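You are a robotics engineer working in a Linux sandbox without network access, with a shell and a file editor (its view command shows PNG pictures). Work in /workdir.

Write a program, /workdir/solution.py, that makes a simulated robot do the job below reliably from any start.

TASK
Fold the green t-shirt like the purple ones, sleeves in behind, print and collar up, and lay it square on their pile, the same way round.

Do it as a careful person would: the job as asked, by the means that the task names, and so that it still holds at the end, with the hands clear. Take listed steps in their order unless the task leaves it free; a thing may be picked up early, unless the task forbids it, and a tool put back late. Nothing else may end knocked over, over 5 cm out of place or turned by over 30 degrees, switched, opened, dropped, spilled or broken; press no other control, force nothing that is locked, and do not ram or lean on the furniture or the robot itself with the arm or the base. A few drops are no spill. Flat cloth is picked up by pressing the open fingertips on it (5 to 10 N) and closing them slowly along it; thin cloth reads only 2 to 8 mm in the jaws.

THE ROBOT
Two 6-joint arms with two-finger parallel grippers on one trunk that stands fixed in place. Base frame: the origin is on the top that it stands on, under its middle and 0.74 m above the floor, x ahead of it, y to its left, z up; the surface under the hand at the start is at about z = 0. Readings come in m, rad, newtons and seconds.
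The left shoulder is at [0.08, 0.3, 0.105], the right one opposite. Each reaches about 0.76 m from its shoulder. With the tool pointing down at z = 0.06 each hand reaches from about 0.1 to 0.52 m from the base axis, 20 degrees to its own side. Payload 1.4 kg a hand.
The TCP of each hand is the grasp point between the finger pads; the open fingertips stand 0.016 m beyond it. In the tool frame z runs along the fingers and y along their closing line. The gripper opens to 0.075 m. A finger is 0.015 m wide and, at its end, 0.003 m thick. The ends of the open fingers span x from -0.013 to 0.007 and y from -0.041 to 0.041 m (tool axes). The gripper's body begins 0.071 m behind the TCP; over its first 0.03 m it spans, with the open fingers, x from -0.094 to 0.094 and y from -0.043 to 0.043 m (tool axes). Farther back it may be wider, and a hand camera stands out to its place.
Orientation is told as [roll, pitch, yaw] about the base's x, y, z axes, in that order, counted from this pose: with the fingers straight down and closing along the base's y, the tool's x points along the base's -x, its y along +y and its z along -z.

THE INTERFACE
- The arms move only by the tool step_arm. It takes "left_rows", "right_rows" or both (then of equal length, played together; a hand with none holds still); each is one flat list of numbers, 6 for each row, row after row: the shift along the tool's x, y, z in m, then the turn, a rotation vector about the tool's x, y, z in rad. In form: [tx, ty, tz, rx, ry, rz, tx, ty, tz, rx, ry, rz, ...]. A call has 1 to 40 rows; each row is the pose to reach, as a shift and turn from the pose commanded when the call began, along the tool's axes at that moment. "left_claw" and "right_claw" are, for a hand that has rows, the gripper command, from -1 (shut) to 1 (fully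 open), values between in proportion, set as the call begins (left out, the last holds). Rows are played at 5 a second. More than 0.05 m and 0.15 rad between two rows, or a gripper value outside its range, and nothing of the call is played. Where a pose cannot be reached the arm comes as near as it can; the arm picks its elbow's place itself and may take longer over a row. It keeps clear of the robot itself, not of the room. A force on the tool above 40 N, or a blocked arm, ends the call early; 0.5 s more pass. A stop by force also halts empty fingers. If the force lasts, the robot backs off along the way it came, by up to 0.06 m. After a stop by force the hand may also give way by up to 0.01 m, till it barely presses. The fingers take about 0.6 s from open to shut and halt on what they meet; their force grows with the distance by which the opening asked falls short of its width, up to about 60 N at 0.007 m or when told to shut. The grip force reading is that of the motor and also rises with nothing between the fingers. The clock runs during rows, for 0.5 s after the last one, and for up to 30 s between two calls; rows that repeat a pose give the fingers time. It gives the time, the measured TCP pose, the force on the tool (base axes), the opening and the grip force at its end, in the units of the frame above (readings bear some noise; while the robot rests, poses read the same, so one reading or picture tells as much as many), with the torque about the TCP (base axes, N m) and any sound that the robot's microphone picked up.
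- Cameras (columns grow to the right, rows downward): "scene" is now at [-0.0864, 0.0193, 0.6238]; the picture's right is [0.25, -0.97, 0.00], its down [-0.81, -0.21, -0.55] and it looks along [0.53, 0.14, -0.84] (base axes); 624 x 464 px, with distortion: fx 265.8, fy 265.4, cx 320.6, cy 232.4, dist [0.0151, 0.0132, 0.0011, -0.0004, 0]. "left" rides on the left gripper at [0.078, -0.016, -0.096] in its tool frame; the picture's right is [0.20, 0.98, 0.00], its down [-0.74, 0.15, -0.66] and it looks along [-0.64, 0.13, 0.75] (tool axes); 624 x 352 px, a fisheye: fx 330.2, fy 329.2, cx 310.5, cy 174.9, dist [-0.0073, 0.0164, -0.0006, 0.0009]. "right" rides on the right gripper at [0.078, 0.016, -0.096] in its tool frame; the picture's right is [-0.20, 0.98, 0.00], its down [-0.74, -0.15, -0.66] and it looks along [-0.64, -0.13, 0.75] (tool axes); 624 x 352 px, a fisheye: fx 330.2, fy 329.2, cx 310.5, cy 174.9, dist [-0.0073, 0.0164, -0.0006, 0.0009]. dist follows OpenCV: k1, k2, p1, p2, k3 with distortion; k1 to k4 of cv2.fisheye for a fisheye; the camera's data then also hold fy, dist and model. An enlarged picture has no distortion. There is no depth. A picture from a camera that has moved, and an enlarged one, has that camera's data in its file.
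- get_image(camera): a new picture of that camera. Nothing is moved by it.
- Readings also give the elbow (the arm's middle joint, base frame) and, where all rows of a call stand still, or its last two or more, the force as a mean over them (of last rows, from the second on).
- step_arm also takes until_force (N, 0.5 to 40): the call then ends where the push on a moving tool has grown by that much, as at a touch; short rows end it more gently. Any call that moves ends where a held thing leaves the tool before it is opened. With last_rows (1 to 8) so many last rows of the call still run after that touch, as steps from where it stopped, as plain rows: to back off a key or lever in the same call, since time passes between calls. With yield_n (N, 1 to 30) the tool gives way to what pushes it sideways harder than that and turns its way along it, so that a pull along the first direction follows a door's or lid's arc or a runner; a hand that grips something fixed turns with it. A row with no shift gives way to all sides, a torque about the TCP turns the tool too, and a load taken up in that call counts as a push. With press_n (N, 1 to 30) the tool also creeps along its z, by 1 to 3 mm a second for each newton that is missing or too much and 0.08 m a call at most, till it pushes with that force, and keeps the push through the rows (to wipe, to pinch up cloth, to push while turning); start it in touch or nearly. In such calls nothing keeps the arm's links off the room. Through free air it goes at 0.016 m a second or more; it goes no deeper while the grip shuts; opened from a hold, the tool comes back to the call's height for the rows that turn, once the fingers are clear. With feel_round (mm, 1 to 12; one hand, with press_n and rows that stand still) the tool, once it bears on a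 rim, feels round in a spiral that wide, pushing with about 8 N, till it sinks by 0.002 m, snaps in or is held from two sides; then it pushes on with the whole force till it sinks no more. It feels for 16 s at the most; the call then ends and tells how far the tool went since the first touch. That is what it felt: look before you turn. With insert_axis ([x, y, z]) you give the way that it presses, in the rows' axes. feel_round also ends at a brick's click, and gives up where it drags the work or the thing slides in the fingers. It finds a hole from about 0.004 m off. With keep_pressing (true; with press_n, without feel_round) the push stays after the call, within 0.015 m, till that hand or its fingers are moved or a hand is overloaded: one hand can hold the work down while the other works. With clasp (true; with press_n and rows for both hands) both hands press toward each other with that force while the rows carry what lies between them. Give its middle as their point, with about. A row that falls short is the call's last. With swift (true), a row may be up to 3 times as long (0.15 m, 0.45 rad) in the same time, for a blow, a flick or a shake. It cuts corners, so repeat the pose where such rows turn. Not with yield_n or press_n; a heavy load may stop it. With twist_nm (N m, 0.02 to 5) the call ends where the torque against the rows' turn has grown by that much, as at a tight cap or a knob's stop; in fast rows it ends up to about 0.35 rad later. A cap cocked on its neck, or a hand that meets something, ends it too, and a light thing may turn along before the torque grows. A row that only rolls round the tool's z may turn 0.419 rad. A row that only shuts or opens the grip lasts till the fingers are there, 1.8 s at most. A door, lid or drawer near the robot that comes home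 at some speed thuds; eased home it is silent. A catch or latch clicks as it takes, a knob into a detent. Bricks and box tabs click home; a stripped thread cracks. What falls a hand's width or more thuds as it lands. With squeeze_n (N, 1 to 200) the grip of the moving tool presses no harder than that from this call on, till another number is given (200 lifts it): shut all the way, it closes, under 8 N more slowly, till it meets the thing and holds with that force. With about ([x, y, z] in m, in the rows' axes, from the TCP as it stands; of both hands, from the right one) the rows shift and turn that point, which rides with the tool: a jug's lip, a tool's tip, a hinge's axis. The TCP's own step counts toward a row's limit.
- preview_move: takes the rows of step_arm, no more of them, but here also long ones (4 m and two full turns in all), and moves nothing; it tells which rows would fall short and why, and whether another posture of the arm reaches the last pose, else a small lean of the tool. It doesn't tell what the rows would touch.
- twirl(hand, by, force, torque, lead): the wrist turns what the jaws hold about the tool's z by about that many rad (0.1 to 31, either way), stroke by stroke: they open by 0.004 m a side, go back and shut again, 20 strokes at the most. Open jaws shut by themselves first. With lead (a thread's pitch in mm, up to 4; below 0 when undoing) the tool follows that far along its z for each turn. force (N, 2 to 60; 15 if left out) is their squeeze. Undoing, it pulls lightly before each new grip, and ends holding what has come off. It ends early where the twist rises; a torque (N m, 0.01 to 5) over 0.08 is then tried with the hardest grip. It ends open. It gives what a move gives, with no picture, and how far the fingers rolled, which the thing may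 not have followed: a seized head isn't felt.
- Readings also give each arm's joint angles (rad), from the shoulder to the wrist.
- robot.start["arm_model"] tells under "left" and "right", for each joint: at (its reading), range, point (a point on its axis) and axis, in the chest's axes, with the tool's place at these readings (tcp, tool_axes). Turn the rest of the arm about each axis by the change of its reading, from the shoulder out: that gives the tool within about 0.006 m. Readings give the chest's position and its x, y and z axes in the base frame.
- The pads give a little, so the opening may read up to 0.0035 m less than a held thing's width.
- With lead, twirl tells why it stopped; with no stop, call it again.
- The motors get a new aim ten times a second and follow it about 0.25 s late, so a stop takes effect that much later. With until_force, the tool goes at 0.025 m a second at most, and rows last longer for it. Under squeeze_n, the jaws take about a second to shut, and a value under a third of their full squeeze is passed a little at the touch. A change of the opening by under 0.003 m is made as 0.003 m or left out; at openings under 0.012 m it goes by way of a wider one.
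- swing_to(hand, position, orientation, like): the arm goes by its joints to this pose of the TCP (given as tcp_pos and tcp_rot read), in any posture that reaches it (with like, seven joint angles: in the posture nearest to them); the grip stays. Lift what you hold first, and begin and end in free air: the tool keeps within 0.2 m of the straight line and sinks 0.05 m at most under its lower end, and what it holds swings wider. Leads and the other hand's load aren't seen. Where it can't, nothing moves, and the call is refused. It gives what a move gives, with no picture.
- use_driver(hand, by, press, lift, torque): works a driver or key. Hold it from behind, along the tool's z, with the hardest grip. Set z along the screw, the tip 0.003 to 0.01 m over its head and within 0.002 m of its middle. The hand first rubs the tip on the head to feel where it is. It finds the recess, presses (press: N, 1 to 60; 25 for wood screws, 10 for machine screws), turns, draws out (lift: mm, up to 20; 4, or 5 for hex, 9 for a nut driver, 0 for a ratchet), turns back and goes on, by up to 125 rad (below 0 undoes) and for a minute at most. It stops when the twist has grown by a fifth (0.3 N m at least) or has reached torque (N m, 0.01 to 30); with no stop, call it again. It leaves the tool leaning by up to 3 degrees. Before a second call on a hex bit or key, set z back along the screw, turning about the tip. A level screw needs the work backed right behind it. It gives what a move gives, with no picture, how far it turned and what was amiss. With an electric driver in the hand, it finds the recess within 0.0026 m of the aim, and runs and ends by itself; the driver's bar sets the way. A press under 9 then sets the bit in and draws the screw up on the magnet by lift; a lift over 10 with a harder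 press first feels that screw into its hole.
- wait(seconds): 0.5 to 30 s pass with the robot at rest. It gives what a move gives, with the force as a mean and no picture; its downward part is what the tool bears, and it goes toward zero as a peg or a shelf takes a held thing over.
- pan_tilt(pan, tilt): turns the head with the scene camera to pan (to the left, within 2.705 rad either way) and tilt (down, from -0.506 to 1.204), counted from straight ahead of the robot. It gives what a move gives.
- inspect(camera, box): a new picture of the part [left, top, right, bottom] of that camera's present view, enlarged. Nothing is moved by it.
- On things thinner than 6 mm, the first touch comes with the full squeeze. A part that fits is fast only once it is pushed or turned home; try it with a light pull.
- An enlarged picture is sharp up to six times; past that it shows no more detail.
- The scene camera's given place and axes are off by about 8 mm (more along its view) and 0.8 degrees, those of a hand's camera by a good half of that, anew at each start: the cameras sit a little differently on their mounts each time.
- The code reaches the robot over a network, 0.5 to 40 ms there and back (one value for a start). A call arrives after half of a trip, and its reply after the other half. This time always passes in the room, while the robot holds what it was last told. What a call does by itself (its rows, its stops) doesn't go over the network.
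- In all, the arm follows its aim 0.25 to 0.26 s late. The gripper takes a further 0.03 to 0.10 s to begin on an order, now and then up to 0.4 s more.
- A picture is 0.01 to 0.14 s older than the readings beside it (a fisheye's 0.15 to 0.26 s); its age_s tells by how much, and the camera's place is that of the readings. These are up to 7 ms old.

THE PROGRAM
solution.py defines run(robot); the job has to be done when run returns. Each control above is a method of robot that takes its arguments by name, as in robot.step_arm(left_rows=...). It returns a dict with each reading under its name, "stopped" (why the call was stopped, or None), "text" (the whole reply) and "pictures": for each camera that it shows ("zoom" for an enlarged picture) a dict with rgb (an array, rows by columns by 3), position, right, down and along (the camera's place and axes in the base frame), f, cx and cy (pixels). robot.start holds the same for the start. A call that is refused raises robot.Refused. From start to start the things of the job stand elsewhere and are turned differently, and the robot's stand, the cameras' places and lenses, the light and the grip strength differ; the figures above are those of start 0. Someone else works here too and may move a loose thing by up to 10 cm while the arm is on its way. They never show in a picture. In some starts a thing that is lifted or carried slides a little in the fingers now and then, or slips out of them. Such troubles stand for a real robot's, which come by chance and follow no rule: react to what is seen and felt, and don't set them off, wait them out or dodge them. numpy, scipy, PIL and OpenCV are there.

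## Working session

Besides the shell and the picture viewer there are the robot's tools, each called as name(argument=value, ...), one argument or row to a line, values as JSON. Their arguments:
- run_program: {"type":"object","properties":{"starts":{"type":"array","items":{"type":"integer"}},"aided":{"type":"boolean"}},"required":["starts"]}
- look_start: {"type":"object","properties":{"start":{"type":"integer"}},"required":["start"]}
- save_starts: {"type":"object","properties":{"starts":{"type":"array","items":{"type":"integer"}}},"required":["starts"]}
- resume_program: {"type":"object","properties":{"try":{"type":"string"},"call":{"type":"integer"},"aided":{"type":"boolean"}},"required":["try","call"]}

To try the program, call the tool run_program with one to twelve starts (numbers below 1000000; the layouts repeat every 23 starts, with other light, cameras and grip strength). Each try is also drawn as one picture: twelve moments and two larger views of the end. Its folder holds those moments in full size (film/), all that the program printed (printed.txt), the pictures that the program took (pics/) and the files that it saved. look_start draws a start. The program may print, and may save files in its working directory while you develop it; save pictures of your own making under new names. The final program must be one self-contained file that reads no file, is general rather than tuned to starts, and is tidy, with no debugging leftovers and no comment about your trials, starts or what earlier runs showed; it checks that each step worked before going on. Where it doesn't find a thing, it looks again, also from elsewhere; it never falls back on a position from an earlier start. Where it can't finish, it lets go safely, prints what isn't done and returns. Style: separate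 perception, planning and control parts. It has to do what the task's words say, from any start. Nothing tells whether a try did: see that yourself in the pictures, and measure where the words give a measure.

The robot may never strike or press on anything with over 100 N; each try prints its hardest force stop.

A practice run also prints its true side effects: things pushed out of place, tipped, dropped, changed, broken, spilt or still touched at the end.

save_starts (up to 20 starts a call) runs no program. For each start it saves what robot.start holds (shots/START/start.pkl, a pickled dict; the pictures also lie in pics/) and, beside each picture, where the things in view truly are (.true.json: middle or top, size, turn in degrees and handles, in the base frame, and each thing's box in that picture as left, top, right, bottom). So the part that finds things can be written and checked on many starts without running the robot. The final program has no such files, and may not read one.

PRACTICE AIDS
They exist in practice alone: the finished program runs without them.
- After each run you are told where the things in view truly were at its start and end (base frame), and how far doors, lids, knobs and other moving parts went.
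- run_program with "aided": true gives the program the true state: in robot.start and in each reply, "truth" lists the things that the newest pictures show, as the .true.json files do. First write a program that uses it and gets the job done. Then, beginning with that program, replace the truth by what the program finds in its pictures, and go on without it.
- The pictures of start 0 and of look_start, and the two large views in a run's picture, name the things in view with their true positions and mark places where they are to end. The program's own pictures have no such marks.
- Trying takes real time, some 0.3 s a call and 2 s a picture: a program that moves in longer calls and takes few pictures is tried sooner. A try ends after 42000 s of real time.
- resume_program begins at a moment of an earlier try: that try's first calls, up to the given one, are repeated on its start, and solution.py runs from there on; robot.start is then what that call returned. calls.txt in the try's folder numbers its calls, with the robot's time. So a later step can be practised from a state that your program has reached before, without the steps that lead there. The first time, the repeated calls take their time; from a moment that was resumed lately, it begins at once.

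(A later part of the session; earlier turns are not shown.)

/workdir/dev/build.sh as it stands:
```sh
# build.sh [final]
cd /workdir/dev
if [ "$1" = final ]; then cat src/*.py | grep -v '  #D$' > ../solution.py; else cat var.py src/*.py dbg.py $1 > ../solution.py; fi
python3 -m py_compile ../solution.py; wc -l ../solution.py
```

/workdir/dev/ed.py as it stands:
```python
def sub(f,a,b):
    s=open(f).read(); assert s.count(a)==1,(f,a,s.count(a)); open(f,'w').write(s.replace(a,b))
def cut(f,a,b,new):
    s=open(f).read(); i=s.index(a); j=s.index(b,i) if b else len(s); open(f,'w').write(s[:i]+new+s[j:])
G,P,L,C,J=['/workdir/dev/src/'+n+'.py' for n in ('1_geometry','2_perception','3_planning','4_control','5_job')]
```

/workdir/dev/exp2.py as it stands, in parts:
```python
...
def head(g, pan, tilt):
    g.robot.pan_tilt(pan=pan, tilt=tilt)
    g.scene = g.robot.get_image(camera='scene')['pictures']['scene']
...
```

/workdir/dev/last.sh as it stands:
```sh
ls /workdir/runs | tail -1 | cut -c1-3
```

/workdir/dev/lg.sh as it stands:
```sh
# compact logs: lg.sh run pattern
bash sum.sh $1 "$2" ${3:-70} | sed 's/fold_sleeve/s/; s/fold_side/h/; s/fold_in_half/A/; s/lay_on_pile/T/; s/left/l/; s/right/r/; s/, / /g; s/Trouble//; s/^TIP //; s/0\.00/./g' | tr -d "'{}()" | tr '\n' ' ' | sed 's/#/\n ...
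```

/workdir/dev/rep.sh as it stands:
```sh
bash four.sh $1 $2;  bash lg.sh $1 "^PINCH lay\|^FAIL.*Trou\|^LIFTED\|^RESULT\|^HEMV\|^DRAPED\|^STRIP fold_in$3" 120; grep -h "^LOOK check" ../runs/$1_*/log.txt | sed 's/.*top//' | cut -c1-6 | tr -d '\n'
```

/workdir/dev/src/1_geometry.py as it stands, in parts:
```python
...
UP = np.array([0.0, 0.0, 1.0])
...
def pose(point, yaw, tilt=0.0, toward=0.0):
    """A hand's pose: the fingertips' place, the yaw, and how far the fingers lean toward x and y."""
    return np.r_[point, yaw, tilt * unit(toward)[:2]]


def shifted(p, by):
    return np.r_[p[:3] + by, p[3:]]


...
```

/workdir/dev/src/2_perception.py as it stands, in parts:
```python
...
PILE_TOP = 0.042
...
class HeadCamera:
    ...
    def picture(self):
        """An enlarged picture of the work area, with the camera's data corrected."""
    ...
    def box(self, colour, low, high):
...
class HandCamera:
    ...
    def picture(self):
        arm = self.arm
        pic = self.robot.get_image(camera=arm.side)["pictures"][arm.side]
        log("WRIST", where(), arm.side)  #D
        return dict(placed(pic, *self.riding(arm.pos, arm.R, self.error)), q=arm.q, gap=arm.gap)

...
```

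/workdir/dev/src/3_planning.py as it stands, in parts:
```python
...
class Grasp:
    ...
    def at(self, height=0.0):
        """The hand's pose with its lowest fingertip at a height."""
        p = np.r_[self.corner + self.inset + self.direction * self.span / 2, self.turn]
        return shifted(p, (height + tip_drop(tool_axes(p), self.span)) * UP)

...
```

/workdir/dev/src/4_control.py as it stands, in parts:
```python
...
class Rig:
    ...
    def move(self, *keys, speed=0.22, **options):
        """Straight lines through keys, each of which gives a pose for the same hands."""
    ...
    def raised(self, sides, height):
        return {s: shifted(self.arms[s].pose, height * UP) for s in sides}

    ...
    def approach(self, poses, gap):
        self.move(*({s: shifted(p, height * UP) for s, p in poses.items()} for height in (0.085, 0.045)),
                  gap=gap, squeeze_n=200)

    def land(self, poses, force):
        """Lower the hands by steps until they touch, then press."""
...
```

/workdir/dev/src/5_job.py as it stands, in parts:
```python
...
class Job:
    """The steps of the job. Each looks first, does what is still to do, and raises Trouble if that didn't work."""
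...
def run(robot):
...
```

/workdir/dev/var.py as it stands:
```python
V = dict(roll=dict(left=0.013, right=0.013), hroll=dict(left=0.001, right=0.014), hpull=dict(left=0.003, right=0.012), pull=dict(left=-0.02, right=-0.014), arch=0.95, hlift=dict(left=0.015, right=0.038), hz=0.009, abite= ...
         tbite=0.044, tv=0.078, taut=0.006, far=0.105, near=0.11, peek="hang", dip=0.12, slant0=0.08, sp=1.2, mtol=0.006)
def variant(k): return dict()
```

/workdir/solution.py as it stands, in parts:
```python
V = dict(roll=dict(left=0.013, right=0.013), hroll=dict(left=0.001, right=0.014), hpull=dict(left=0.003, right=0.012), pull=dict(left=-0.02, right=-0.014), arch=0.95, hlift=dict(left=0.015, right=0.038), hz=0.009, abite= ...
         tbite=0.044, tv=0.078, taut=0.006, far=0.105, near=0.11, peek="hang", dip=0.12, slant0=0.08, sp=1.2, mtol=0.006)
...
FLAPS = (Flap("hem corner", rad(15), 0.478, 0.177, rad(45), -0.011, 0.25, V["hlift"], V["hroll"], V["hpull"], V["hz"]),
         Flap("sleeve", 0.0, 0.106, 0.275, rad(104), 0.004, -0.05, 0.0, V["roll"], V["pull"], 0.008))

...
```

```bash
cd /workdir/dev && python3 - <<'E'
from ed import *
sub(L,'-0.05, 0.0, V["roll"]','-0.05, dict(left=0.0, right=0.0), V["roll"]')
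E
bash build.sh; python3 -m pyflakes ../solution.py 2>/dev/null | head
```

```text
1206 ../solution.py
```

run_program(
  starts=[1009,1013],
  aided=true,
)

```text
start 1009: the program ran to its end; ended at 271 s after 208 calls; force stops 0; side effects: none; picture: runs/050_start1009/film.png
truly, at the start (base frame, m): green t-shirt middle [0.31, 0.035, 0.002], its own corners (two of the hem, then the upper outer ends) [[0.59, 0.184, 0.002], [0.545, -0.178, 0.003], [0.15, -0.221, 0.003], [0.218, 0.323, 0.003]], the middle of its top edge [0.088, 0.063, 0.002], 100% lying open; folded purple t-shirt middle [0.431, 0.41, 0.031], turned 80.0 degrees; folded purple t-shirt middle [0.424, 0.405, 0.01], turned 77.0 degrees
truly, at the end (base frame, m): green t-shirt middle [0.441, 0.409, 0.054], its own corners (two of the hem, then the upper outer ends) [[0.343, 0.389, 0.05], [0.346, 0.473, 0.05], [0.415, 0.394, 0.046], [0.479, 0.36, 0.052]], the middle of its top edge [0.326, 0.428, 0.049], 29% lying open; folded purple t-shirt middle [0.43, 0.409, 0.031], turned 80.0 degrees; folded purple t-shirt middle [0.423, 0.404, 0.01], turned 77.0 degrees
The green shirt lies folded on the pile.

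start 1013: the program ran to its end; ended at 271 s after 210 calls; force stops 0; side effects: none; picture: runs/050_start1013/film.png
truly, at the start (base frame, m): green t-shirt middle [0.33, 0.027, 0.002], its own corners (two of the hem, then the upper outer ends) [[0.588, 0.212, 0.002], [0.591, -0.153, 0.003], [0.205, -0.248, 0.003], [0.201, 0.301, 0.003]], the middle of its top edge [0.106, 0.025, 0.002], 100% lying open; folded purple t-shirt middle [0.408, 0.405, 0.031], turned 99.0 degrees; folded purple t-shirt middle [0.403, 0.398, 0.01], turned 96.0 degrees
truly, at the end (base frame, m): green t-shirt middle [0.416, 0.397, 0.056], its own corners (two of the hem, then the upper outer ends) [[0.318, 0.356, 0.059], [0.337, 0.416, 0.052], [0.393, 0.353, 0.072], [0.454, 0.382, 0.046]], the middle of its top edge [0.304, 0.38, 0.051], 26% lying open; folded purple t-shirt middle [0.407, 0.405, 0.031], turned 99.0 degrees; folded purple t-shirt middle [0.403, 0.398, 0.01], turned 96.0 degrees
The green shirt lies folded on the pile.
```

```bash
cd /workdir/dev && R=$(bash last.sh); bash rep.sh $R 2 "\|^LATE\|^PILEOUT\|^BULGE"; cat four.sh
```

```text
#1009 BULGE l [412 108] BULGE r [261 101] STRIP A [105 104 104 103 101 101 102 101 104 100 107 97 101 95] HEMV r 97 105 T [.5] moved [20] HEMV l 104 113 T [.45] moved [24] LIFTED 55 PILEOUT 14 DRAPED slant 80 ends [123 118 112] mid [-11 -11 -11] hands -3 DRAPED slant 6 ends [115 115 123] mid [0 1 5] hands -2 RESULT [7 4] 1.6 [226 224] off 17 out 9 
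#1013 BULGE l [439 97] BULGE r [292 94] STRIP A [100 99 99 98 95 96 95 93 96 93 96 88 95 84] HEMV r 91 101 T [.48] moved [21] HEMV l 87 100 T [.53] moved [22] LIFTED 47 PILEOUT 14 LATE [r] DRAPED slant 80 ends [117 113 116] mid [-9 -5 -2] hands -2 RESULT [7 -4] 0.8 [224 205] off 14 out 13 
 0.079 0.079# four.sh run cols : strip, turned, hang, placed
python3 tv.py $2 0.006 0.06,0.62,-0.15,0.18 0.64 $1:fold_in_half#0; cp ../pics/m.png /tmp/a.png
python3 zv.py $2 211 0.16 "$1:lay_on_pile#0@0.32,0,0" "$1:hang@0.42,0,0.15"; cp ../pics/m.png /tmp/b.png; python3 ov.py $2 $1 211; python3 -c "
import cv2,numpy as np
I=[cv2.imread(f) for f in('/tmp/a.png','/tmp/b.png','/workdir/pics/m.png')]
cv2.imwrite('/workdir/pics/m.png',np.vstack([cv2.resize(c,(I[0].shape[1],c.shape[0])) for c in I]))"
```

View /workdir/pics/m.png

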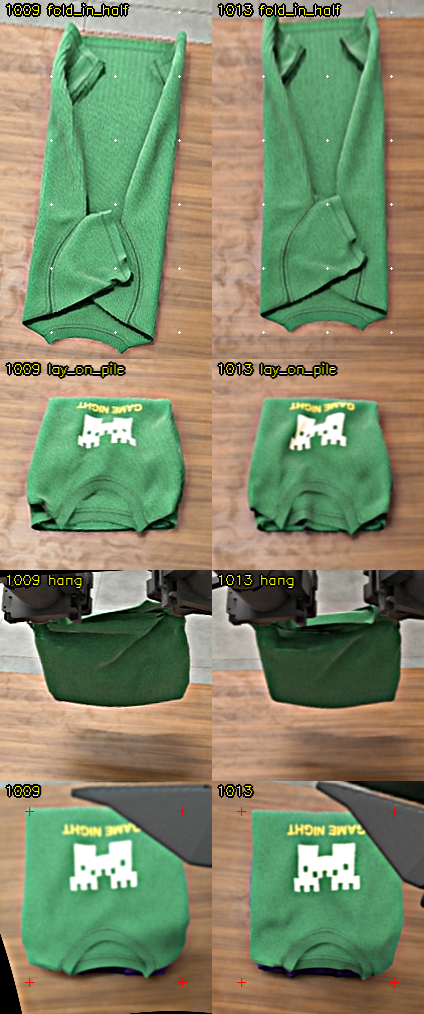

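```bash
cd /workdir/runs && grep -n -B4 -A4 "^LATE" 050_start1013/log.txt | cut -c1-220
```

```text
237-PILEOUT 14
238-  lay_on_pile hoist t=241.9  | l [418, 74, 265] F [-7.8, 5.5, -7.8] gap 0.0051 | r [411, -97, 274] F [-7.0, -2.7, -7.0] gap 0.0045
239-LOOK hang own [[403, -28, 275], [422, 27, 252], [427, -47, 214], [402, -31, 138]] neck [0.391, -0.001, 0.273] top 0.301 open 0.09 centre [0.42, -0.009, 0.178] size None purple [([408, 405], 9.0), ([403, 398], 6.0)]
240-  lay_on_pile drape t=247.5  | l [506, 476, 238] F [-7.5, -4.9, -4.2] gap 0.0050 | r [522, 310, 242] F [-11.1, -16.0, -3.5] gap 0.0043
241:LATE ['right']
242-  lay_on_pile drape t=248.6  | r [521, 311, 252] F [-9.9, -13.5, -2.2] gap 0.0043
243-  lay_on_pile drape t=249.8  | l [506, 483, 193] F [0.6, -0.3, 4.9] gap 0.0050 | r [521, 319, 209] F [-12.9, -17.3, -3.3] gap 0.0043
244-  lay_on_pile drape t=252.7  | l [330, 465, 65] F [1.0, -1.1, 5.6] gap 0.0042 | r [330, 298, 65] F [2.0, 2.9, 3.6] gap 0.0042
245-LOOK lay_on_pile own [[319, 354, 65], [338, 420, 55], [393, 353, 72], [454, 382, 46]] neck [0.312, 0.384, 0.073] top 0.088 open 0.25 centre [0.416, 0.398, 0.057] size None purple [([408, 405], 9.0), ([403, 398], 6.0)
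```

run_program(
  starts=[1015,1016,1018,1019,1020,1021],
  aided=true,
)

```text
start 1015: the program ran to its end; ended at 272 s after 202 calls; force stops 0; side effects: none; picture: runs/051_start1015/film.png
truly, at the start (base frame, m): green t-shirt middle [0.299, 0.016, 0.002], its own corners (two of the hem, then the upper outer ends) [[0.581, 0.161, 0.002], [0.531, -0.2, 0.003], [0.136, -0.238, 0.003], [0.211, 0.306, 0.003]], the middle of its top edge [0.077, 0.047, 0.002], 100% lying open; folded purple t-shirt middle [0.432, 0.361, 0.031], turned 83.0 degrees; folded purple t-shirt middle [0.425, 0.356, 0.01], turned 80.0 degrees
truly, at the end (base frame, m): green t-shirt middle [0.434, 0.358, 0.055], its own corners (two of the hem, then the upper outer ends) [[0.332, 0.34, 0.05], [0.347, 0.419, 0.051], [0.402, 0.315, 0.066], [0.474, 0.332, 0.053]], the middle of its top edge [0.318, 0.362, 0.05], 26% lying open; folded purple t-shirt middle [0.43, 0.36, 0.031], turned 82.0 degrees; folded purple t-shirt middle [0.424, 0.355, 0.01], turned 80.0 degrees
The green shirt lies folded on the pile.

start 1016: the program ran to its end; ended at 264 s after 202 calls; force stops 0; side effects: none; picture: runs/051_start1016/film.png
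truly, at the start (base frame, m): green t-shirt middle [0.305, -0.035, 0.002], its own corners (two of the hem, then the upper outer ends) [[0.567, 0.145, 0.002], [0.563, -0.219, 0.003], [0.176, -0.308, 0.003], [0.181, 0.241, 0.003]], the middle of its top edge [0.081, -0.033, 0.002], 100% lying open; folded purple t-shirt middle [0.379, 0.356, 0.031], turned 83.0 degrees; folded purple t-shirt middle [0.372, 0.35, 0.01], turned 80.0 degrees
truly, at the end (base frame, m): green t-shirt middle [0.382, 0.348, 0.055], its own corners (two of the hem, then the upper outer ends) [[0.294, 0.345, 0.055], [0.287, 0.415, 0.051], [0.352, 0.329, 0.048], [0.409, 0.298, 0.053]], the middle of its top edge [0.269, 0.372, 0.05], 28% lying open; folded purple t-shirt middle [0.378, 0.355, 0.031], turned 83.0 degrees; folded purple t-shirt middle [0.372, 0.35, 0.01], turned 80.0 degrees
The green shirt lies folded on the pile.

start 1018: the program ran to its end; ended at 279 s after 215 calls; force stops 0; side effects: none; picture: runs/051_start1018/film.png
truly, at the start (base frame, m): green t-shirt middle [0.306, 0.006, 0.002], its own corners (two of the hem, then the upper outer ends) [[0.588, 0.153, 0.002], [0.539, -0.209, 0.003], [0.143, -0.249, 0.003], [0.216, 0.296, 0.003]], the middle of its top edge [0.084, 0.036, 0.002], 100% lying open; folded purple t-shirt middle [0.489, 0.35, 0.031], turned 86.0 degrees; folded purple t-shirt middle [0.483, 0.344, 0.01], turned 84.0 degrees
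truly, at the end (base frame, m): green t-shirt middle [0.493, 0.35, 0.056], its own corners (two of the hem, then the upper outer ends) [[0.398, 0.346, 0.055], [0.413, 0.399, 0.053], [0.444, 0.31, 0.066], [0.542, 0.32, 0.047]], the middle of its top edge [0.38, 0.351, 0.057], 26% lying open; folded purple t-shirt middle [0.488, 0.349, 0.031], turned 86.0 degrees; folded purple t-shirt middle [0.482, 0.343, 0.01], turned 84.0 degrees
The green shirt lies folded on the pile.

start 1019: the program ran to its end; ended at 263 s after 206 calls; force stops 0; side effects: none; picture: runs/051_start1019/film.png
truly, at the start (base frame, m): green t-shirt middle [0.304, 0.017, 0.002], its own corners (two of the hem, then the upper outer ends) [[0.573, 0.187, 0.002], [0.555, -0.177, 0.003], [0.164, -0.251, 0.003], [0.191, 0.298, 0.003]], the middle of its top edge [0.081, 0.028, 0.002], 100% lying open; folded purple t-shirt middle [0.362, 0.417, 0.031], turned 87.0 degrees; folded purple t-shirt middle [0.356, 0.411, 0.01], turned 84.0 degrees
truly, at the end (base frame, m): green t-shirt middle [0.368, 0.416, 0.055], its own corners (two of the hem, then the upper outer ends) [[0.277, 0.398, 0.051], [0.285, 0.463, 0.051], [0.34, 0.381, 0.062], [0.393, 0.387, 0.046]], the middle of its top edge [0.258, 0.429, 0.048], 26% lying open; folded purple t-shirt middle [0.361, 0.416, 0.031], turned 87.0 degrees; folded purple t-shirt middle [0.355, 0.41, 0.01], turned 84.0 degrees
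The green shirt lies folded on the pile.

start 1020: the program ran to its end; ended at 259 s after 207 calls; force stops 0; side effects: none; picture: runs/051_start1020/film.png
truly, at the start (base frame, m): green t-shirt middle [0.315, 0.022, 0.002], its own corners (two of the hem, then the upper outer ends) [[0.59, 0.179, 0.002], [0.556, -0.184, 0.003], [0.162, -0.239, 0.003], [0.214, 0.307, 0.003]], the middle of its top edge [0.092, 0.043, 0.002], 100% lying open; folded purple t-shirt middle [0.396, 0.414, 0.031], turned 90.0 degrees; folded purple t-shirt middle [0.391, 0.408, 0.01], turned 87.0 degrees
truly, at the end (base frame, m): green t-shirt middle [0.4, 0.415, 0.055], its own corners (two of the hem, then the upper outer ends) [[0.297, 0.386, 0.05], [0.312, 0.453, 0.054], [0.392, 0.374, 0.059], [0.395, 0.422, 0.046]], the middle of its top edge [0.287, 0.42, 0.049], 27% lying open; folded purple t-shirt middle [0.396, 0.414, 0.031], turned 90.0 degrees; folded purple t-shirt middle [0.39, 0.408, 0.01], turned 87.0 degrees
The green shirt lies folded on the pile.

start 1021: the program ran to its end; ended at 281 s after 215 calls; force stops 0; side effects: none; picture: runs/051_start1021/film.png
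truly, at the start (base frame, m): green t-shirt middle [0.317, 0.012, 0.002], its own corners (two of the hem, then the upper outer ends) [[0.586, 0.18, 0.002], [0.567, -0.184, 0.003], [0.176, -0.255, 0.003], [0.205, 0.293, 0.003]], the middle of its top edge [0.094, 0.024, 0.002], 100% lying open; folded purple t-shirt middle [0.444, 0.38, 0.031], turned 89.0 degrees; folded purple t-shirt middle [0.439, 0.374, 0.01], turned 87.0 degrees
truly, at the end (base frame, m): green t-shirt middle [0.45, 0.378, 0.055], its own corners (two of the hem, then the upper outer ends) [[0.355, 0.344, 0.057], [0.364, 0.42, 0.051], [0.453, 0.342, 0.054], [0.45, 0.352, 0.046]], the middle of its top edge [0.33, 0.366, 0.043], 27% lying open; folded purple t-shirt middle [0.444, 0.38, 0.031], turned 89.0 degrees; folded purple t-shirt middle [0.439, 0.374, 0.01], turned 87.0 degrees
The green shirt lies folded on the pile.
```

```bash
cd /workdir/dev && R=$(bash last.sh); bash rep.sh $R 6 "\|^LATE\|^PILEOUT\|^BULGE"
```

```text
#1015 BULGE l [420 101] BULGE r [344 97] STRIP A [100 99 98 99 96 98 98 95 99 96 100 95 96 95] HEMV r 92 101 T [.64] moved [25] HEMV l 100 106 T [.48] moved [21] LIFTED 62 PILEOUT 12 DRAPED slant 80 ends [112 114 114] mid [-9 -9 -6] hands -4 DRAPED slant 21 ends [110 112 119] mid [0 2 7] hands -5 RESULT [0 2] 3.1 [230 210] off 8 out 7 
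#1016 BULGE l [297 103] BULGE r [329 100] STRIP A [105 105 103 103 100 102 103 100 102 99 100 98 93 99] HEMV r 94 107 T [.6] moved [21] HEMV l 97 111 T [.64] moved [20] LIFTED 53 PILEOUT 11 LATE [r] DRAPED slant 80 ends [121 121 119] mid [-2 -3 -3] hands -3 RESULT [3 0] -1.4 [237 224] off 12 out 5 
#1018 BULGE l [375 100] BULGE r [330 97] STRIP A [99 99 99 98 96 96 97 96 96 97 100 94 81 91] HEMV r 73 100 T [.42] moved [23] HEMV l 100 106 T [.62] moved [22] LIFTED 63 PILEOUT 16 DRAPED slant 80 ends [123 126 130] mid [4 6 9] hands -4 LATE [r] DRAPED slant 134 ends [122 123 123] mid [-1 -1 3] hands -4 RESULT [8 3] -0.2 [232 208] off 9 out 10 
#1019 BULGE l [430 101] BULGE r [259 97] STRIP A [100 100 100 100 98 99 98 96 100 96 98 92 98 88] HEMV r 94 105 T [.64] moved [20] HEMV l 94 108 T [.46] moved [22] LIFTED 45 PILEOUT 13 DRAPED slant 80 ends [118 117 118] mid [8 8 12] hands -3 DRAPED slant 147 ends [122 117 112] mid [3 2 4] hands -3 RESULT [6 5] -3.5 [226 218] off 18 out 15 
#1020 BULGE l [427 100] BULGE r [310 99] STRIP A [102 102 101 101 98 98 98 98 97 98 98 94 96 91] HEMV r 95 103 T [.53] moved [20] HEMV l 95 105 T [.45] moved [26] LIFTED 54 PILEOUT 13 DRAPED slant 80 ends [114 117 119] mid [3 4 7] hands -2 RESULT [3 4] 2.5 [232 213] off 13 out 12 
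#1021 BULGE l [412 109] BULGE r [242 96] STRIP A [100 100 100 99 97 97 97 95 100 93 106 90 103 88] HEMV r 90 102 T [.63] moved [20] HEMV l 94 103 T [.58] moved [20] LIFTED 55 PILEOUT 14 DRAPED slant 80 ends [122 113 110] mid [-8 -11 -7] hands -3 LATE [r] DRAPED slant 13 ends [117 116 120] mid [0 0 3] hands -3 RESULT [2 -1] 4.1 [238 209] off 11 out 7 
 0.082 0.079 0.079 0.082 0.089 0.084
```

View /workdir/pics/m.png

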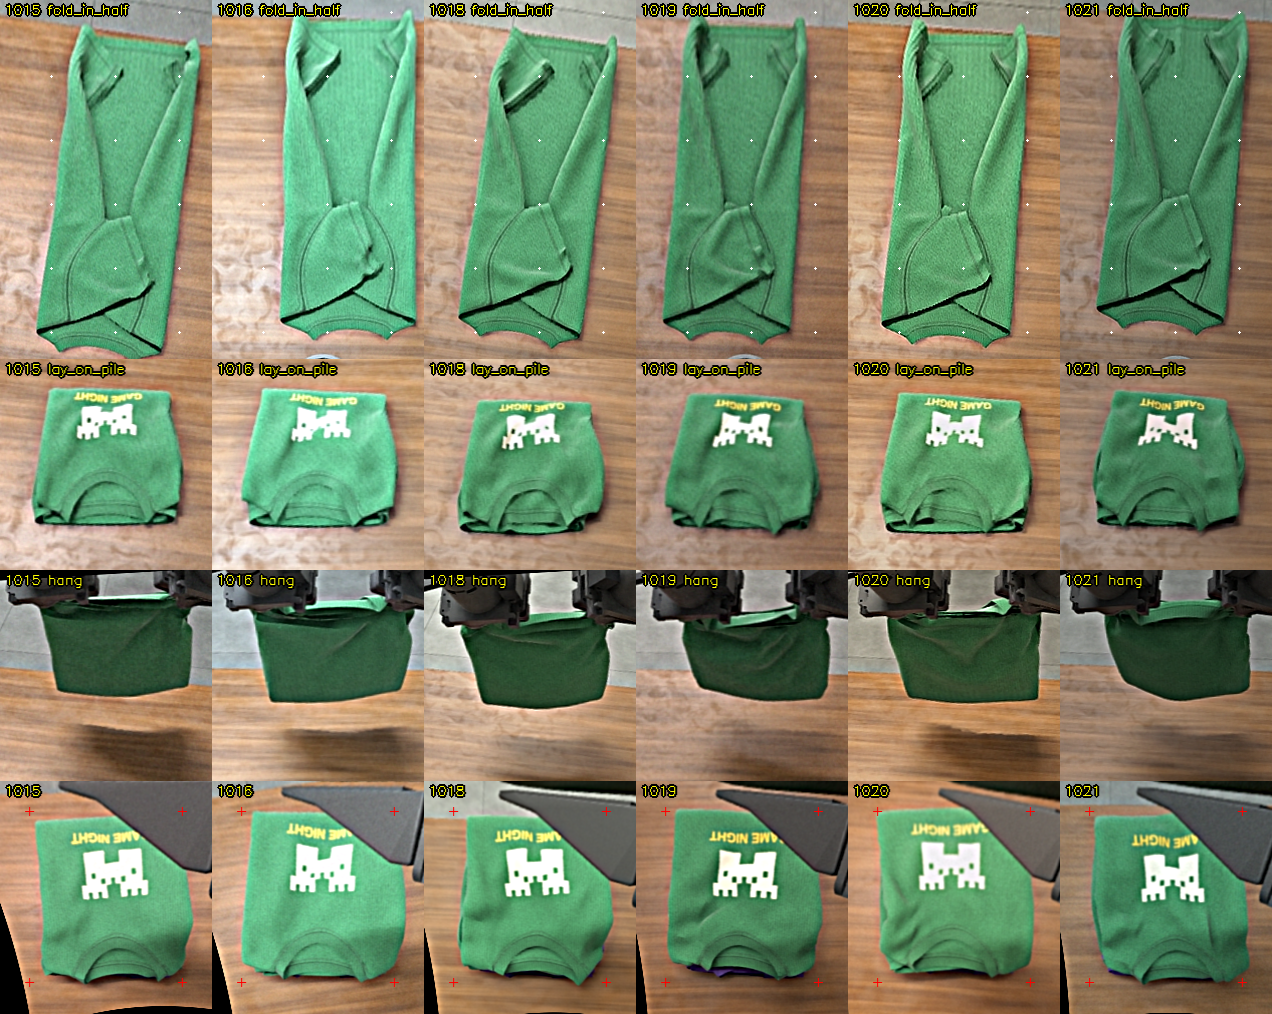

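```bash
cd /workdir/runs && ls 051_start1020 051_start1020/film; python3 -c "
import cv2;print(cv2.imread('051_start1020/film.png').shape)"
```

```text
051_start1020:
calls.txt
film
film.png
log.txt
over.pkl
pics
printed.txt
solution.py

051_start1020/film:
00_0s.png
01_19s.png
02_40s.png
03_50s.png
04_72s.png
05_91s.png
06_109s.png
07_139s.png
08_165s.png
09_188s.png
10_223s.png
11_259s.png
(1000, 1280, 3)
```

View /workdir/runs/051_start1020/film.png

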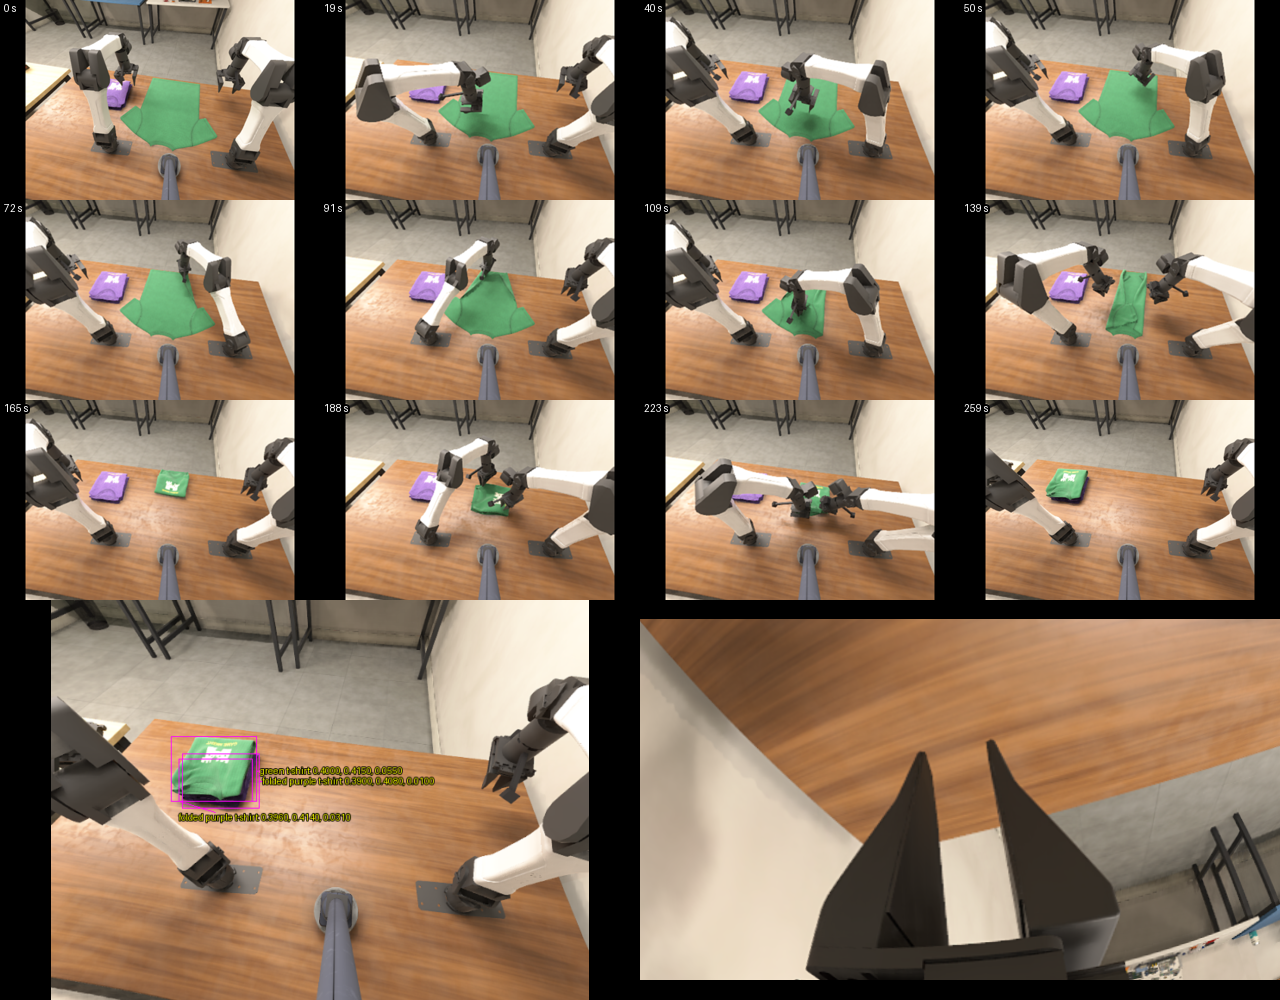

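```bash
cd /workdir/dev && cat zv.py | head -40; cat res.py x1.py f4.py
```

```text
"""raw zoom crops round a 3D point: zv.py cols px half run/starts:tag[#n]@x,y,z ..."""
import sys,glob,math
from per0 import *
cols,W,half=int(sys.argv[1]),int(sys.argv[2]),float(sys.argv[3]); ims=[]
for a in sys.argv[4:]:
    run,_,sel=a.partition(':'); r,_,sts=run.partition('/')
    ds=sorted(glob.glob('/workdir/runs/%s_*'%r),key=lambda d:(len(d),d))
    if sts: ds=[x for s in sts.split(',') for x in ds if x.split('start')[-1]==s]
    for d in ds:
        fs=sorted(glob.glob(d+'/pics/*zoom.png')); tags=[l[5:].split(' own')[0].strip() for l in open(d+'/log.txt') if l.startswith('LOOK')]
        for x in sel.split(';'):
            x,_,c=x.partition('@'); x,_,n=x.partition('#'); m=[f for f,t in zip(fs,tags) if t==x]
            try: pic=load(m[int(n or -1)])
            except IndexError: ims.append(np.zeros((W,W,3),np.uint8)); continue
            c=np.array(eval(c))-pic['position']; w=c/np.linalg.norm(c); e=np.cross(w,[0,0,1.]); e/=np.linalg.norm(e); dn=np.cross(w,e)
            t=np.linspace(-half,half,W); X=c+t[None,:,None]*e+t[:,None,None]*dn; z=X@pic['along']
            im=cv2.remap(np.asarray(pic['rgb'],np.uint8),(pic['cx']+pic['f']*(X@pic['right'])/z).astype('f4'),(pic['cy']+pic['f']*(X@pic['down'])/z).astype('f4'),1)[...,::-1].copy()
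            im=np.clip(im+1.0*(im.astype(float)-cv2.GaussianBlur(im,(0,0),5)),0,255).astype(np.uint8)
            t=d.split('start')[-1]+' '+x; cv2.putText(im,t,(4,14),0,0.45,(0,0,0),3); cv2.putText(im,t,(4,14),0,0.45,(0,255,255),1); ims.append(im)
while len(ims)%cols: ims.append(np.zeros_like(ims[0]))
cv2.imwrite('/workdir/pics/m.png',np.vstack([np.hstack(ims[i:i+cols]) for i in range(0,len(ims),cols)]))
def run(robot):
    import pickle
    now = robot.start; lines = open("/workdir/runs/%s/log.txt" % RES).read().split("\n")
    robot.start = pickle.load(open("/workdir/shots/%s/start.pkl" % RES.split("start")[1], "rb"))
    job = Job(robot)
    try:
        for s, (a, c) in eval([l for l in lines if l.startswith("ERRS")][-1][5:]).items():
            job.arms[s].chain.error, job.hands[s].error = np.array(a), np.array(c)
            job.arms[s].swing(shifted(PARK[s], 0.02 * UP))
        job.head = HeadCamera(robot, 0.1); job.head.area = np.array([(0.0, 0.7), (-0.35, 0.65)])
        job.head.error = np.array(eval([l for l in lines if l.startswith("EYE")][-1][4:])); job.see_pile()
        for _, step in job.steps()[FROM:]:
            if perform(job, step): break
    except Exception as e: log(traceback.format_exc()); print("ERR", repr(e)[:120])
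RES, FROM = "044_start1004", -2
old_drape = Job.drape
def drape(self, load):
    f = Frame(np.array([0.41, 0.0]), 0.0); h = load.half
    for t in (0.0, 0.005, 0.01, 0.016):
        load.half = h + t
        self.rig.move(load.hands(f, 0, 0.27, (0.6, 0.25), (0.6, 0.55)), speed=0.05); peek(self, "hang")
    for t in (0.0, 0.007):
        load.half = h + t
        self.rig.move(load.hands(f, 0, 0.27, (1.2, 0.3), (1.2, 0.85)), speed=0.05); peek(self, "hang")
    old_drape(self, load)
Job.drape = drape
all_steps = Job.steps
def steps(self): return all_steps(self)[:6] + [("", self.last)]
def last(self, a): self.see_strip()
Job.last = last; Job.steps = steps
```

```bash
cd /workdir/dev && cat > fin.py <<'E'
"""fin.py cols px run[/starts] ... : last zoom picture of each run, cropped round the green cloth (works without log)"""
import sys,glob,cv2,numpy as np
cols,W=int(sys.argv[1]),int(sys.argv[2]); ims=[]
for a in sys.argv[3:]:
    a,_,n=a.partition('#')
    r,_,sts=a.partition('/')
    ds=sorted(glob.glob('/workdir/runs/%s_*'%r),key=lambda d:(len(d),d))
    if sts: ds=[x for s in sts.split(',') for x in ds if x.split('start')[-1]==s]
    for d in ds:
      for k in (n or '-1').split(','):
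        f=sorted(glob.glob(d+'/pics/*zoom.png'))[int(k)]; im=cv2.imread(f); x=cv2.GaussianBlur(im,(0,0),1).astype(float); s=x.sum(2)+15
        m=((x[...,1]-x[...,2])/s>0.07)&((x[...,1]-x[...,0])/s>0.03)
        c=max(cv2.findContours(m.astype('u1'),0,1)[0],key=cv2.contourArea); bx,by,w,h=cv2.boundingRect(c); R=0.62*max(w,h)
        M=np.array([[W/2/R,0,W/2-(bx+w/2)*W/2/R],[0,W/2/R,W/2-(by+h/2+0.04*h)*W/2/R]])
        o=cv2.warpAffine(im,M,(W,W),flags=cv2.INTER_CUBIC)
        t=d.split('start')[-1]; cv2.putText(o,t,(4,14),0,0.45,(0,0,0),3); cv2.putText(o,t,(4,14),0,0.45,(0,255,255),1); ims.append(o)
while len(ims)%cols: ims.append(np.zeros_like(ims[0]))
cv2.imwrite('/workdir/pics/m.png',np.vstack([np.hstack(ims[i:i+cols]) for i in range(0,len(ims),cols)]))
E
python3 fin.py 4 310 050 051
```

```text
(no output)
```

View /workdir/pics/m.png

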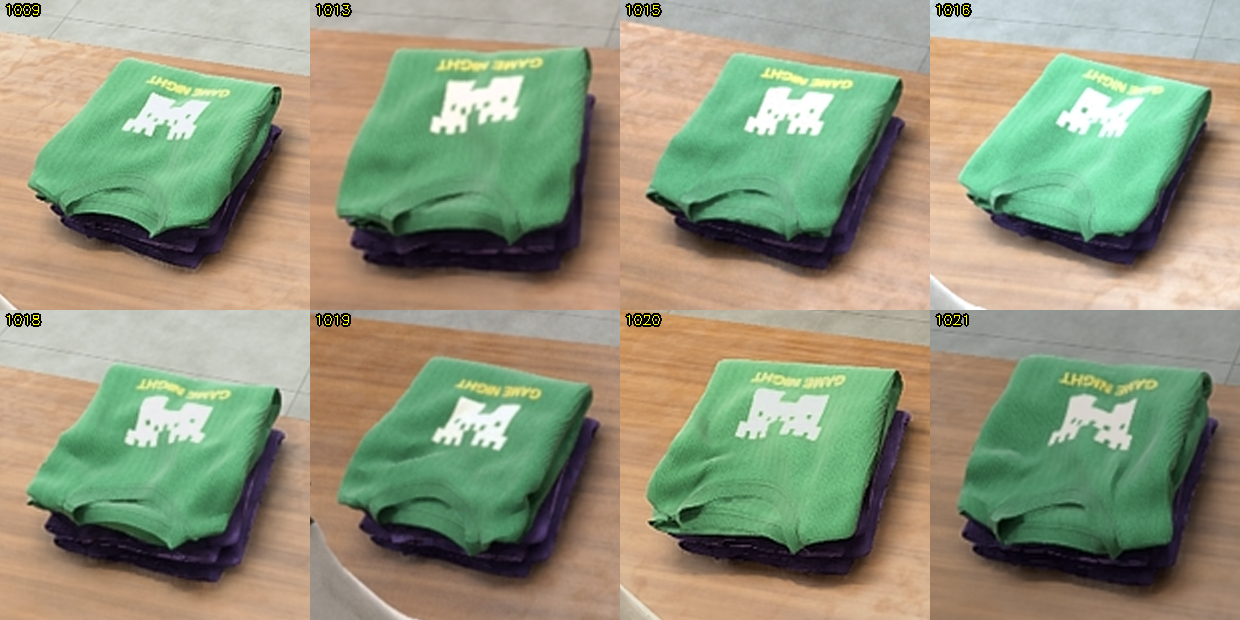

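save_starts(
  starts=[1020],
)

```text
shots/1020: start.pkl, pics/000_scene.true.json, pics/000_right.true.json, pics/000_left.true.json
```

```bash
cd /workdir/dev && cat > x3.py <<'E'
RES, FROM = "051_start1020", -1
def check_result(self, attempt):
    away = {"left": pose([0.22, 0.58, 0.18], 0.3, 0.25, 1.0)}
    self.rig.move(away); self.head.picture()
    pile = self.head.box("green", PILE_TOP + 0.004, PILE_TOP + 0.016)
    for pts in ([(0.095, 0.06), (0.095, -0.06)], [(-0.06, 0.06)], [(-0.06, -0.06)], [(0.02, 0.06), (0.02, -0.06)]):
        for u, v in pts:
            p = pose(pile.at(u, v, PILE_TOP + 0.008), pile.yaw, 0.1, pile.yaw)
            self.rig.approach({"left": p}, 0.05)
            self.rig.land({"left": p}, 4.0)
            self.rig.move(self.rig.raised(["left"], 0.08), speed=0.1)
        self.rig.move(away); self.head.picture()
Job.check_result = check_result
Job.see_pile = lambda self: None
E
bash build.sh "res.py x3.py"; tail -3 ../runs/051_start1020/calls.txt | cut -c1-100
```

```text
1234 ../solution.py
205 255.4 s get_image
206 255.4 s get_image
207 259.3 s step_arm
```

resume_program(
  try="051_start1020",
  call=207,
  aided=true,
)

```text
start 1020: the program ran to its end; ended at 315 s after 51 calls; force stops 0; side effects: none; picture: runs/053_start1020/film.png
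truly, at the start (base frame, m): green t-shirt middle [0.315, 0.022, 0.002], its own corners (two of the hem, then the upper outer ends) [[0.59, 0.179, 0.002], [0.556, -0.184, 0.003], [0.162, -0.239, 0.003], [0.214, 0.307, 0.003]], the middle of its top edge [0.092, 0.043, 0.002], 100% lying open; folded purple t-shirt middle [0.396, 0.414, 0.031], turned 90.0 degrees; folded purple t-shirt middle [0.391, 0.408, 0.01], turned 87.0 degrees
truly, at the end (base frame, m): green t-shirt middle [0.402, 0.415, 0.053], its own corners (two of the hem, then the upper outer ends) [[0.299, 0.385, 0.05], [0.312, 0.453, 0.051], [0.394, 0.374, 0.054], [0.395, 0.422, 0.047]], the middle of its top edge [0.288, 0.417, 0.049], 28% lying open; folded purple t-shirt middle [0.396, 0.414, 0.031], turned 90.0 degrees; folded purple t-shirt middle [0.39, 0.408, 0.01], turned 87.0 degrees
```

```bash
cd /workdir/dev && grep "^LOOK" ../runs/053_start1020/log.txt | sed 's/.*top//' | cut -c1-60; grep " land" ../runs/053_start1020/log.txt | tail -4; python3 fin.py 3 400 "053#-5,-4,-3,-2,-1"
```

```text
 0.089 open 0.27 centre [0.4, 0.415, 0.055] size None purple
 0.089 open 0.27 centre [0.4, 0.415, 0.055] size None purple
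 0.087 open 0.28 centre [0.401, 0.415, 0.054] size None purp
 0.081 open 0.28 centre [0.401, 0.415, 0.054] size None purp
 0.081 open 0.28 centre [0.401, 0.415, 0.054] size None purp
 0.075 open 0.28 centre [0.402, 0.415, 0.053] size None purp
  check_result land t=308.0  | l [405, 363, 71] F [7.4, 0.5, 2.4] gap 0.0498
  check_result land t=309.1  | l [407, 364, 60] F [2.0, -1.6, 3.7] gap 0.0498
  check_result land t=310.2  | l [408, 365, 53] F [2.5, -1.8, 6.7] gap 0.0498
  check_result land t=311.4  | l [407, 365, 53] F [1.4, 0.1, 8.0] gap 0.0498
```

View /workdir/pics/m.png

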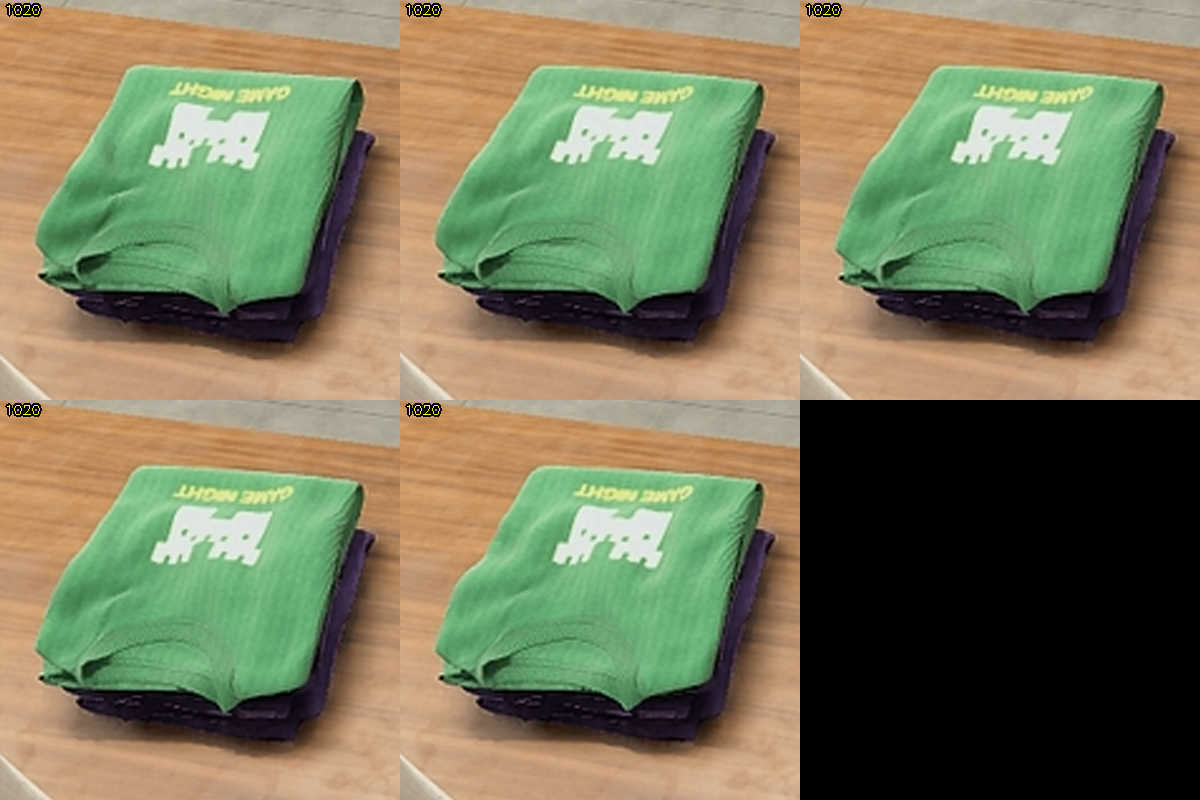

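```bash
cd /workdir/dev && cat > x3.py <<'E'
RES, FROM = "051_start1020", -1
def check_result(self, attempt):
    away = {"left": pose([0.22, 0.58, 0.18], 0.3, 0.25, 1.0)}
    self.rig.move(away)
    for r in range(2):
        pile = self.head.box("green", PILE_TOP + 0.004, PILE_TOP + 0.016)
        for row, u in enumerate((-0.075, -0.02, 0.035, 0.095)):
            for v in (0.065, -0.065)[::1 - 2 * (row % 2)]:
                p = pose(pile.at(u, v, PILE_TOP + 0.005), pile.yaw, 0.1, pile.yaw)
                self.rig.move({"left": shifted(p, 0.055 * UP)}, gap=0.04)
                self.rig.move({"left": p}, speed=0.07)
                self.rig.move({"left": shifted(p, 0.055 * UP)}, speed=0.12)
        self.rig.move(away)
    self.head.box("green", PILE_TOP + 0.004, PILE_TOP + 0.016)
Job.check_result = check_result
Job.see_pile = lambda self: None
E
bash build.sh "res.py x3.py"
```

```text
1236 ../solution.py
```

resume_program(
  try="051_start1020",
  call=207,
  aided=true,
)

```text
start 1020: the program ran to its end; ended at 325 s after 58 calls; force stops 0; side effects: none; picture: runs/054_start1020/film.png
truly, at the start (base frame, m): green t-shirt middle [0.315, 0.022, 0.002], its own corners (two of the hem, then the upper outer ends) [[0.59, 0.179, 0.002], [0.556, -0.184, 0.003], [0.162, -0.239, 0.003], [0.214, 0.307, 0.003]], the middle of its top edge [0.092, 0.043, 0.002], 100% lying open; folded purple t-shirt middle [0.396, 0.414, 0.031], turned 90.0 degrees; folded purple t-shirt middle [0.391, 0.408, 0.01], turned 87.0 degrees
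truly, at the end (base frame, m): green t-shirt middle [0.402, 0.416, 0.052], its own corners (two of the hem, then the upper outer ends) [[0.3, 0.384, 0.05], [0.313, 0.455, 0.051], [0.394, 0.374, 0.055], [0.395, 0.423, 0.046]], the middle of its top edge [0.287, 0.417, 0.049], 28% lying open; folded purple t-shirt middle [0.396, 0.414, 0.031], turned 90.0 degrees; folded purple t-shirt middle [0.39, 0.408, 0.01], turned 87.0 degrees
```

```bash
cd /workdir/dev && R=$(bash last.sh); grep "^LOOK\|^BOX" ../runs/${R}_start1020/log.txt | sed 's/.*top//' | cut -c1-60; grep " check_result " ../runs/${R}_start1020/log.txt | grep -v LOOK| sed -n 2,10p; python3 fin.py 3 400 "$R#-3,-2,-1"
```

```text
 0.089 open 0.27 centre [0.4, 0.415, 0.055] size None purple
BOX green [389, 425] yaw 0.8 [232, 213] out 11 logo [42, 6]
 0.072 open 0.28 centre [0.401, 0.415, 0.053] size None purp
BOX green [388, 422] yaw 1.2 [230, 210] out 10 logo [41, 5]
 0.07 open 0.28 centre [0.402, 0.416, 0.052] size None purpl
BOX green [389, 423] yaw 1.3 [230, 211] out 10 logo [42, 4]
  check_result check_result t=265.1  | l [311, 487, 100] F [-0.3, 0.5, 4.1] gap 0.0402
  check_result check_result t=266.4  | l [307, 486, 50] F [1.3, 0.1, 6.8] gap 0.0402
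  check_result check_result t=267.5  | l [317, 490, 100] F [1.1, 0.2, -3.6] gap 0.0402
  check_result check_result t=268.6  | l [314, 357, 102] F [6.8, 2.1, 3.5] gap 0.0402
  check_result check_result t=270.0  | l [307, 357, 51] F [1.6, -0.4, 9.2] gap 0.0400
  check_result check_result t=271.1  | l [318, 360, 101] F [1.6, -1.0, -4.1] gap 0.0402
  check_result check_result t=272.0  | l [371, 360, 99] F [-8.7, 0.2, -5.2] gap 0.0402
  check_result check_result t=273.3  | l [365, 359, 52] F [0.2, 2.1, 7.7] gap 0.0402
  check_result check_result t=274.4  | l [373, 360, 99] F [1.2, 1.8, -4.9] gap 0.0402
```

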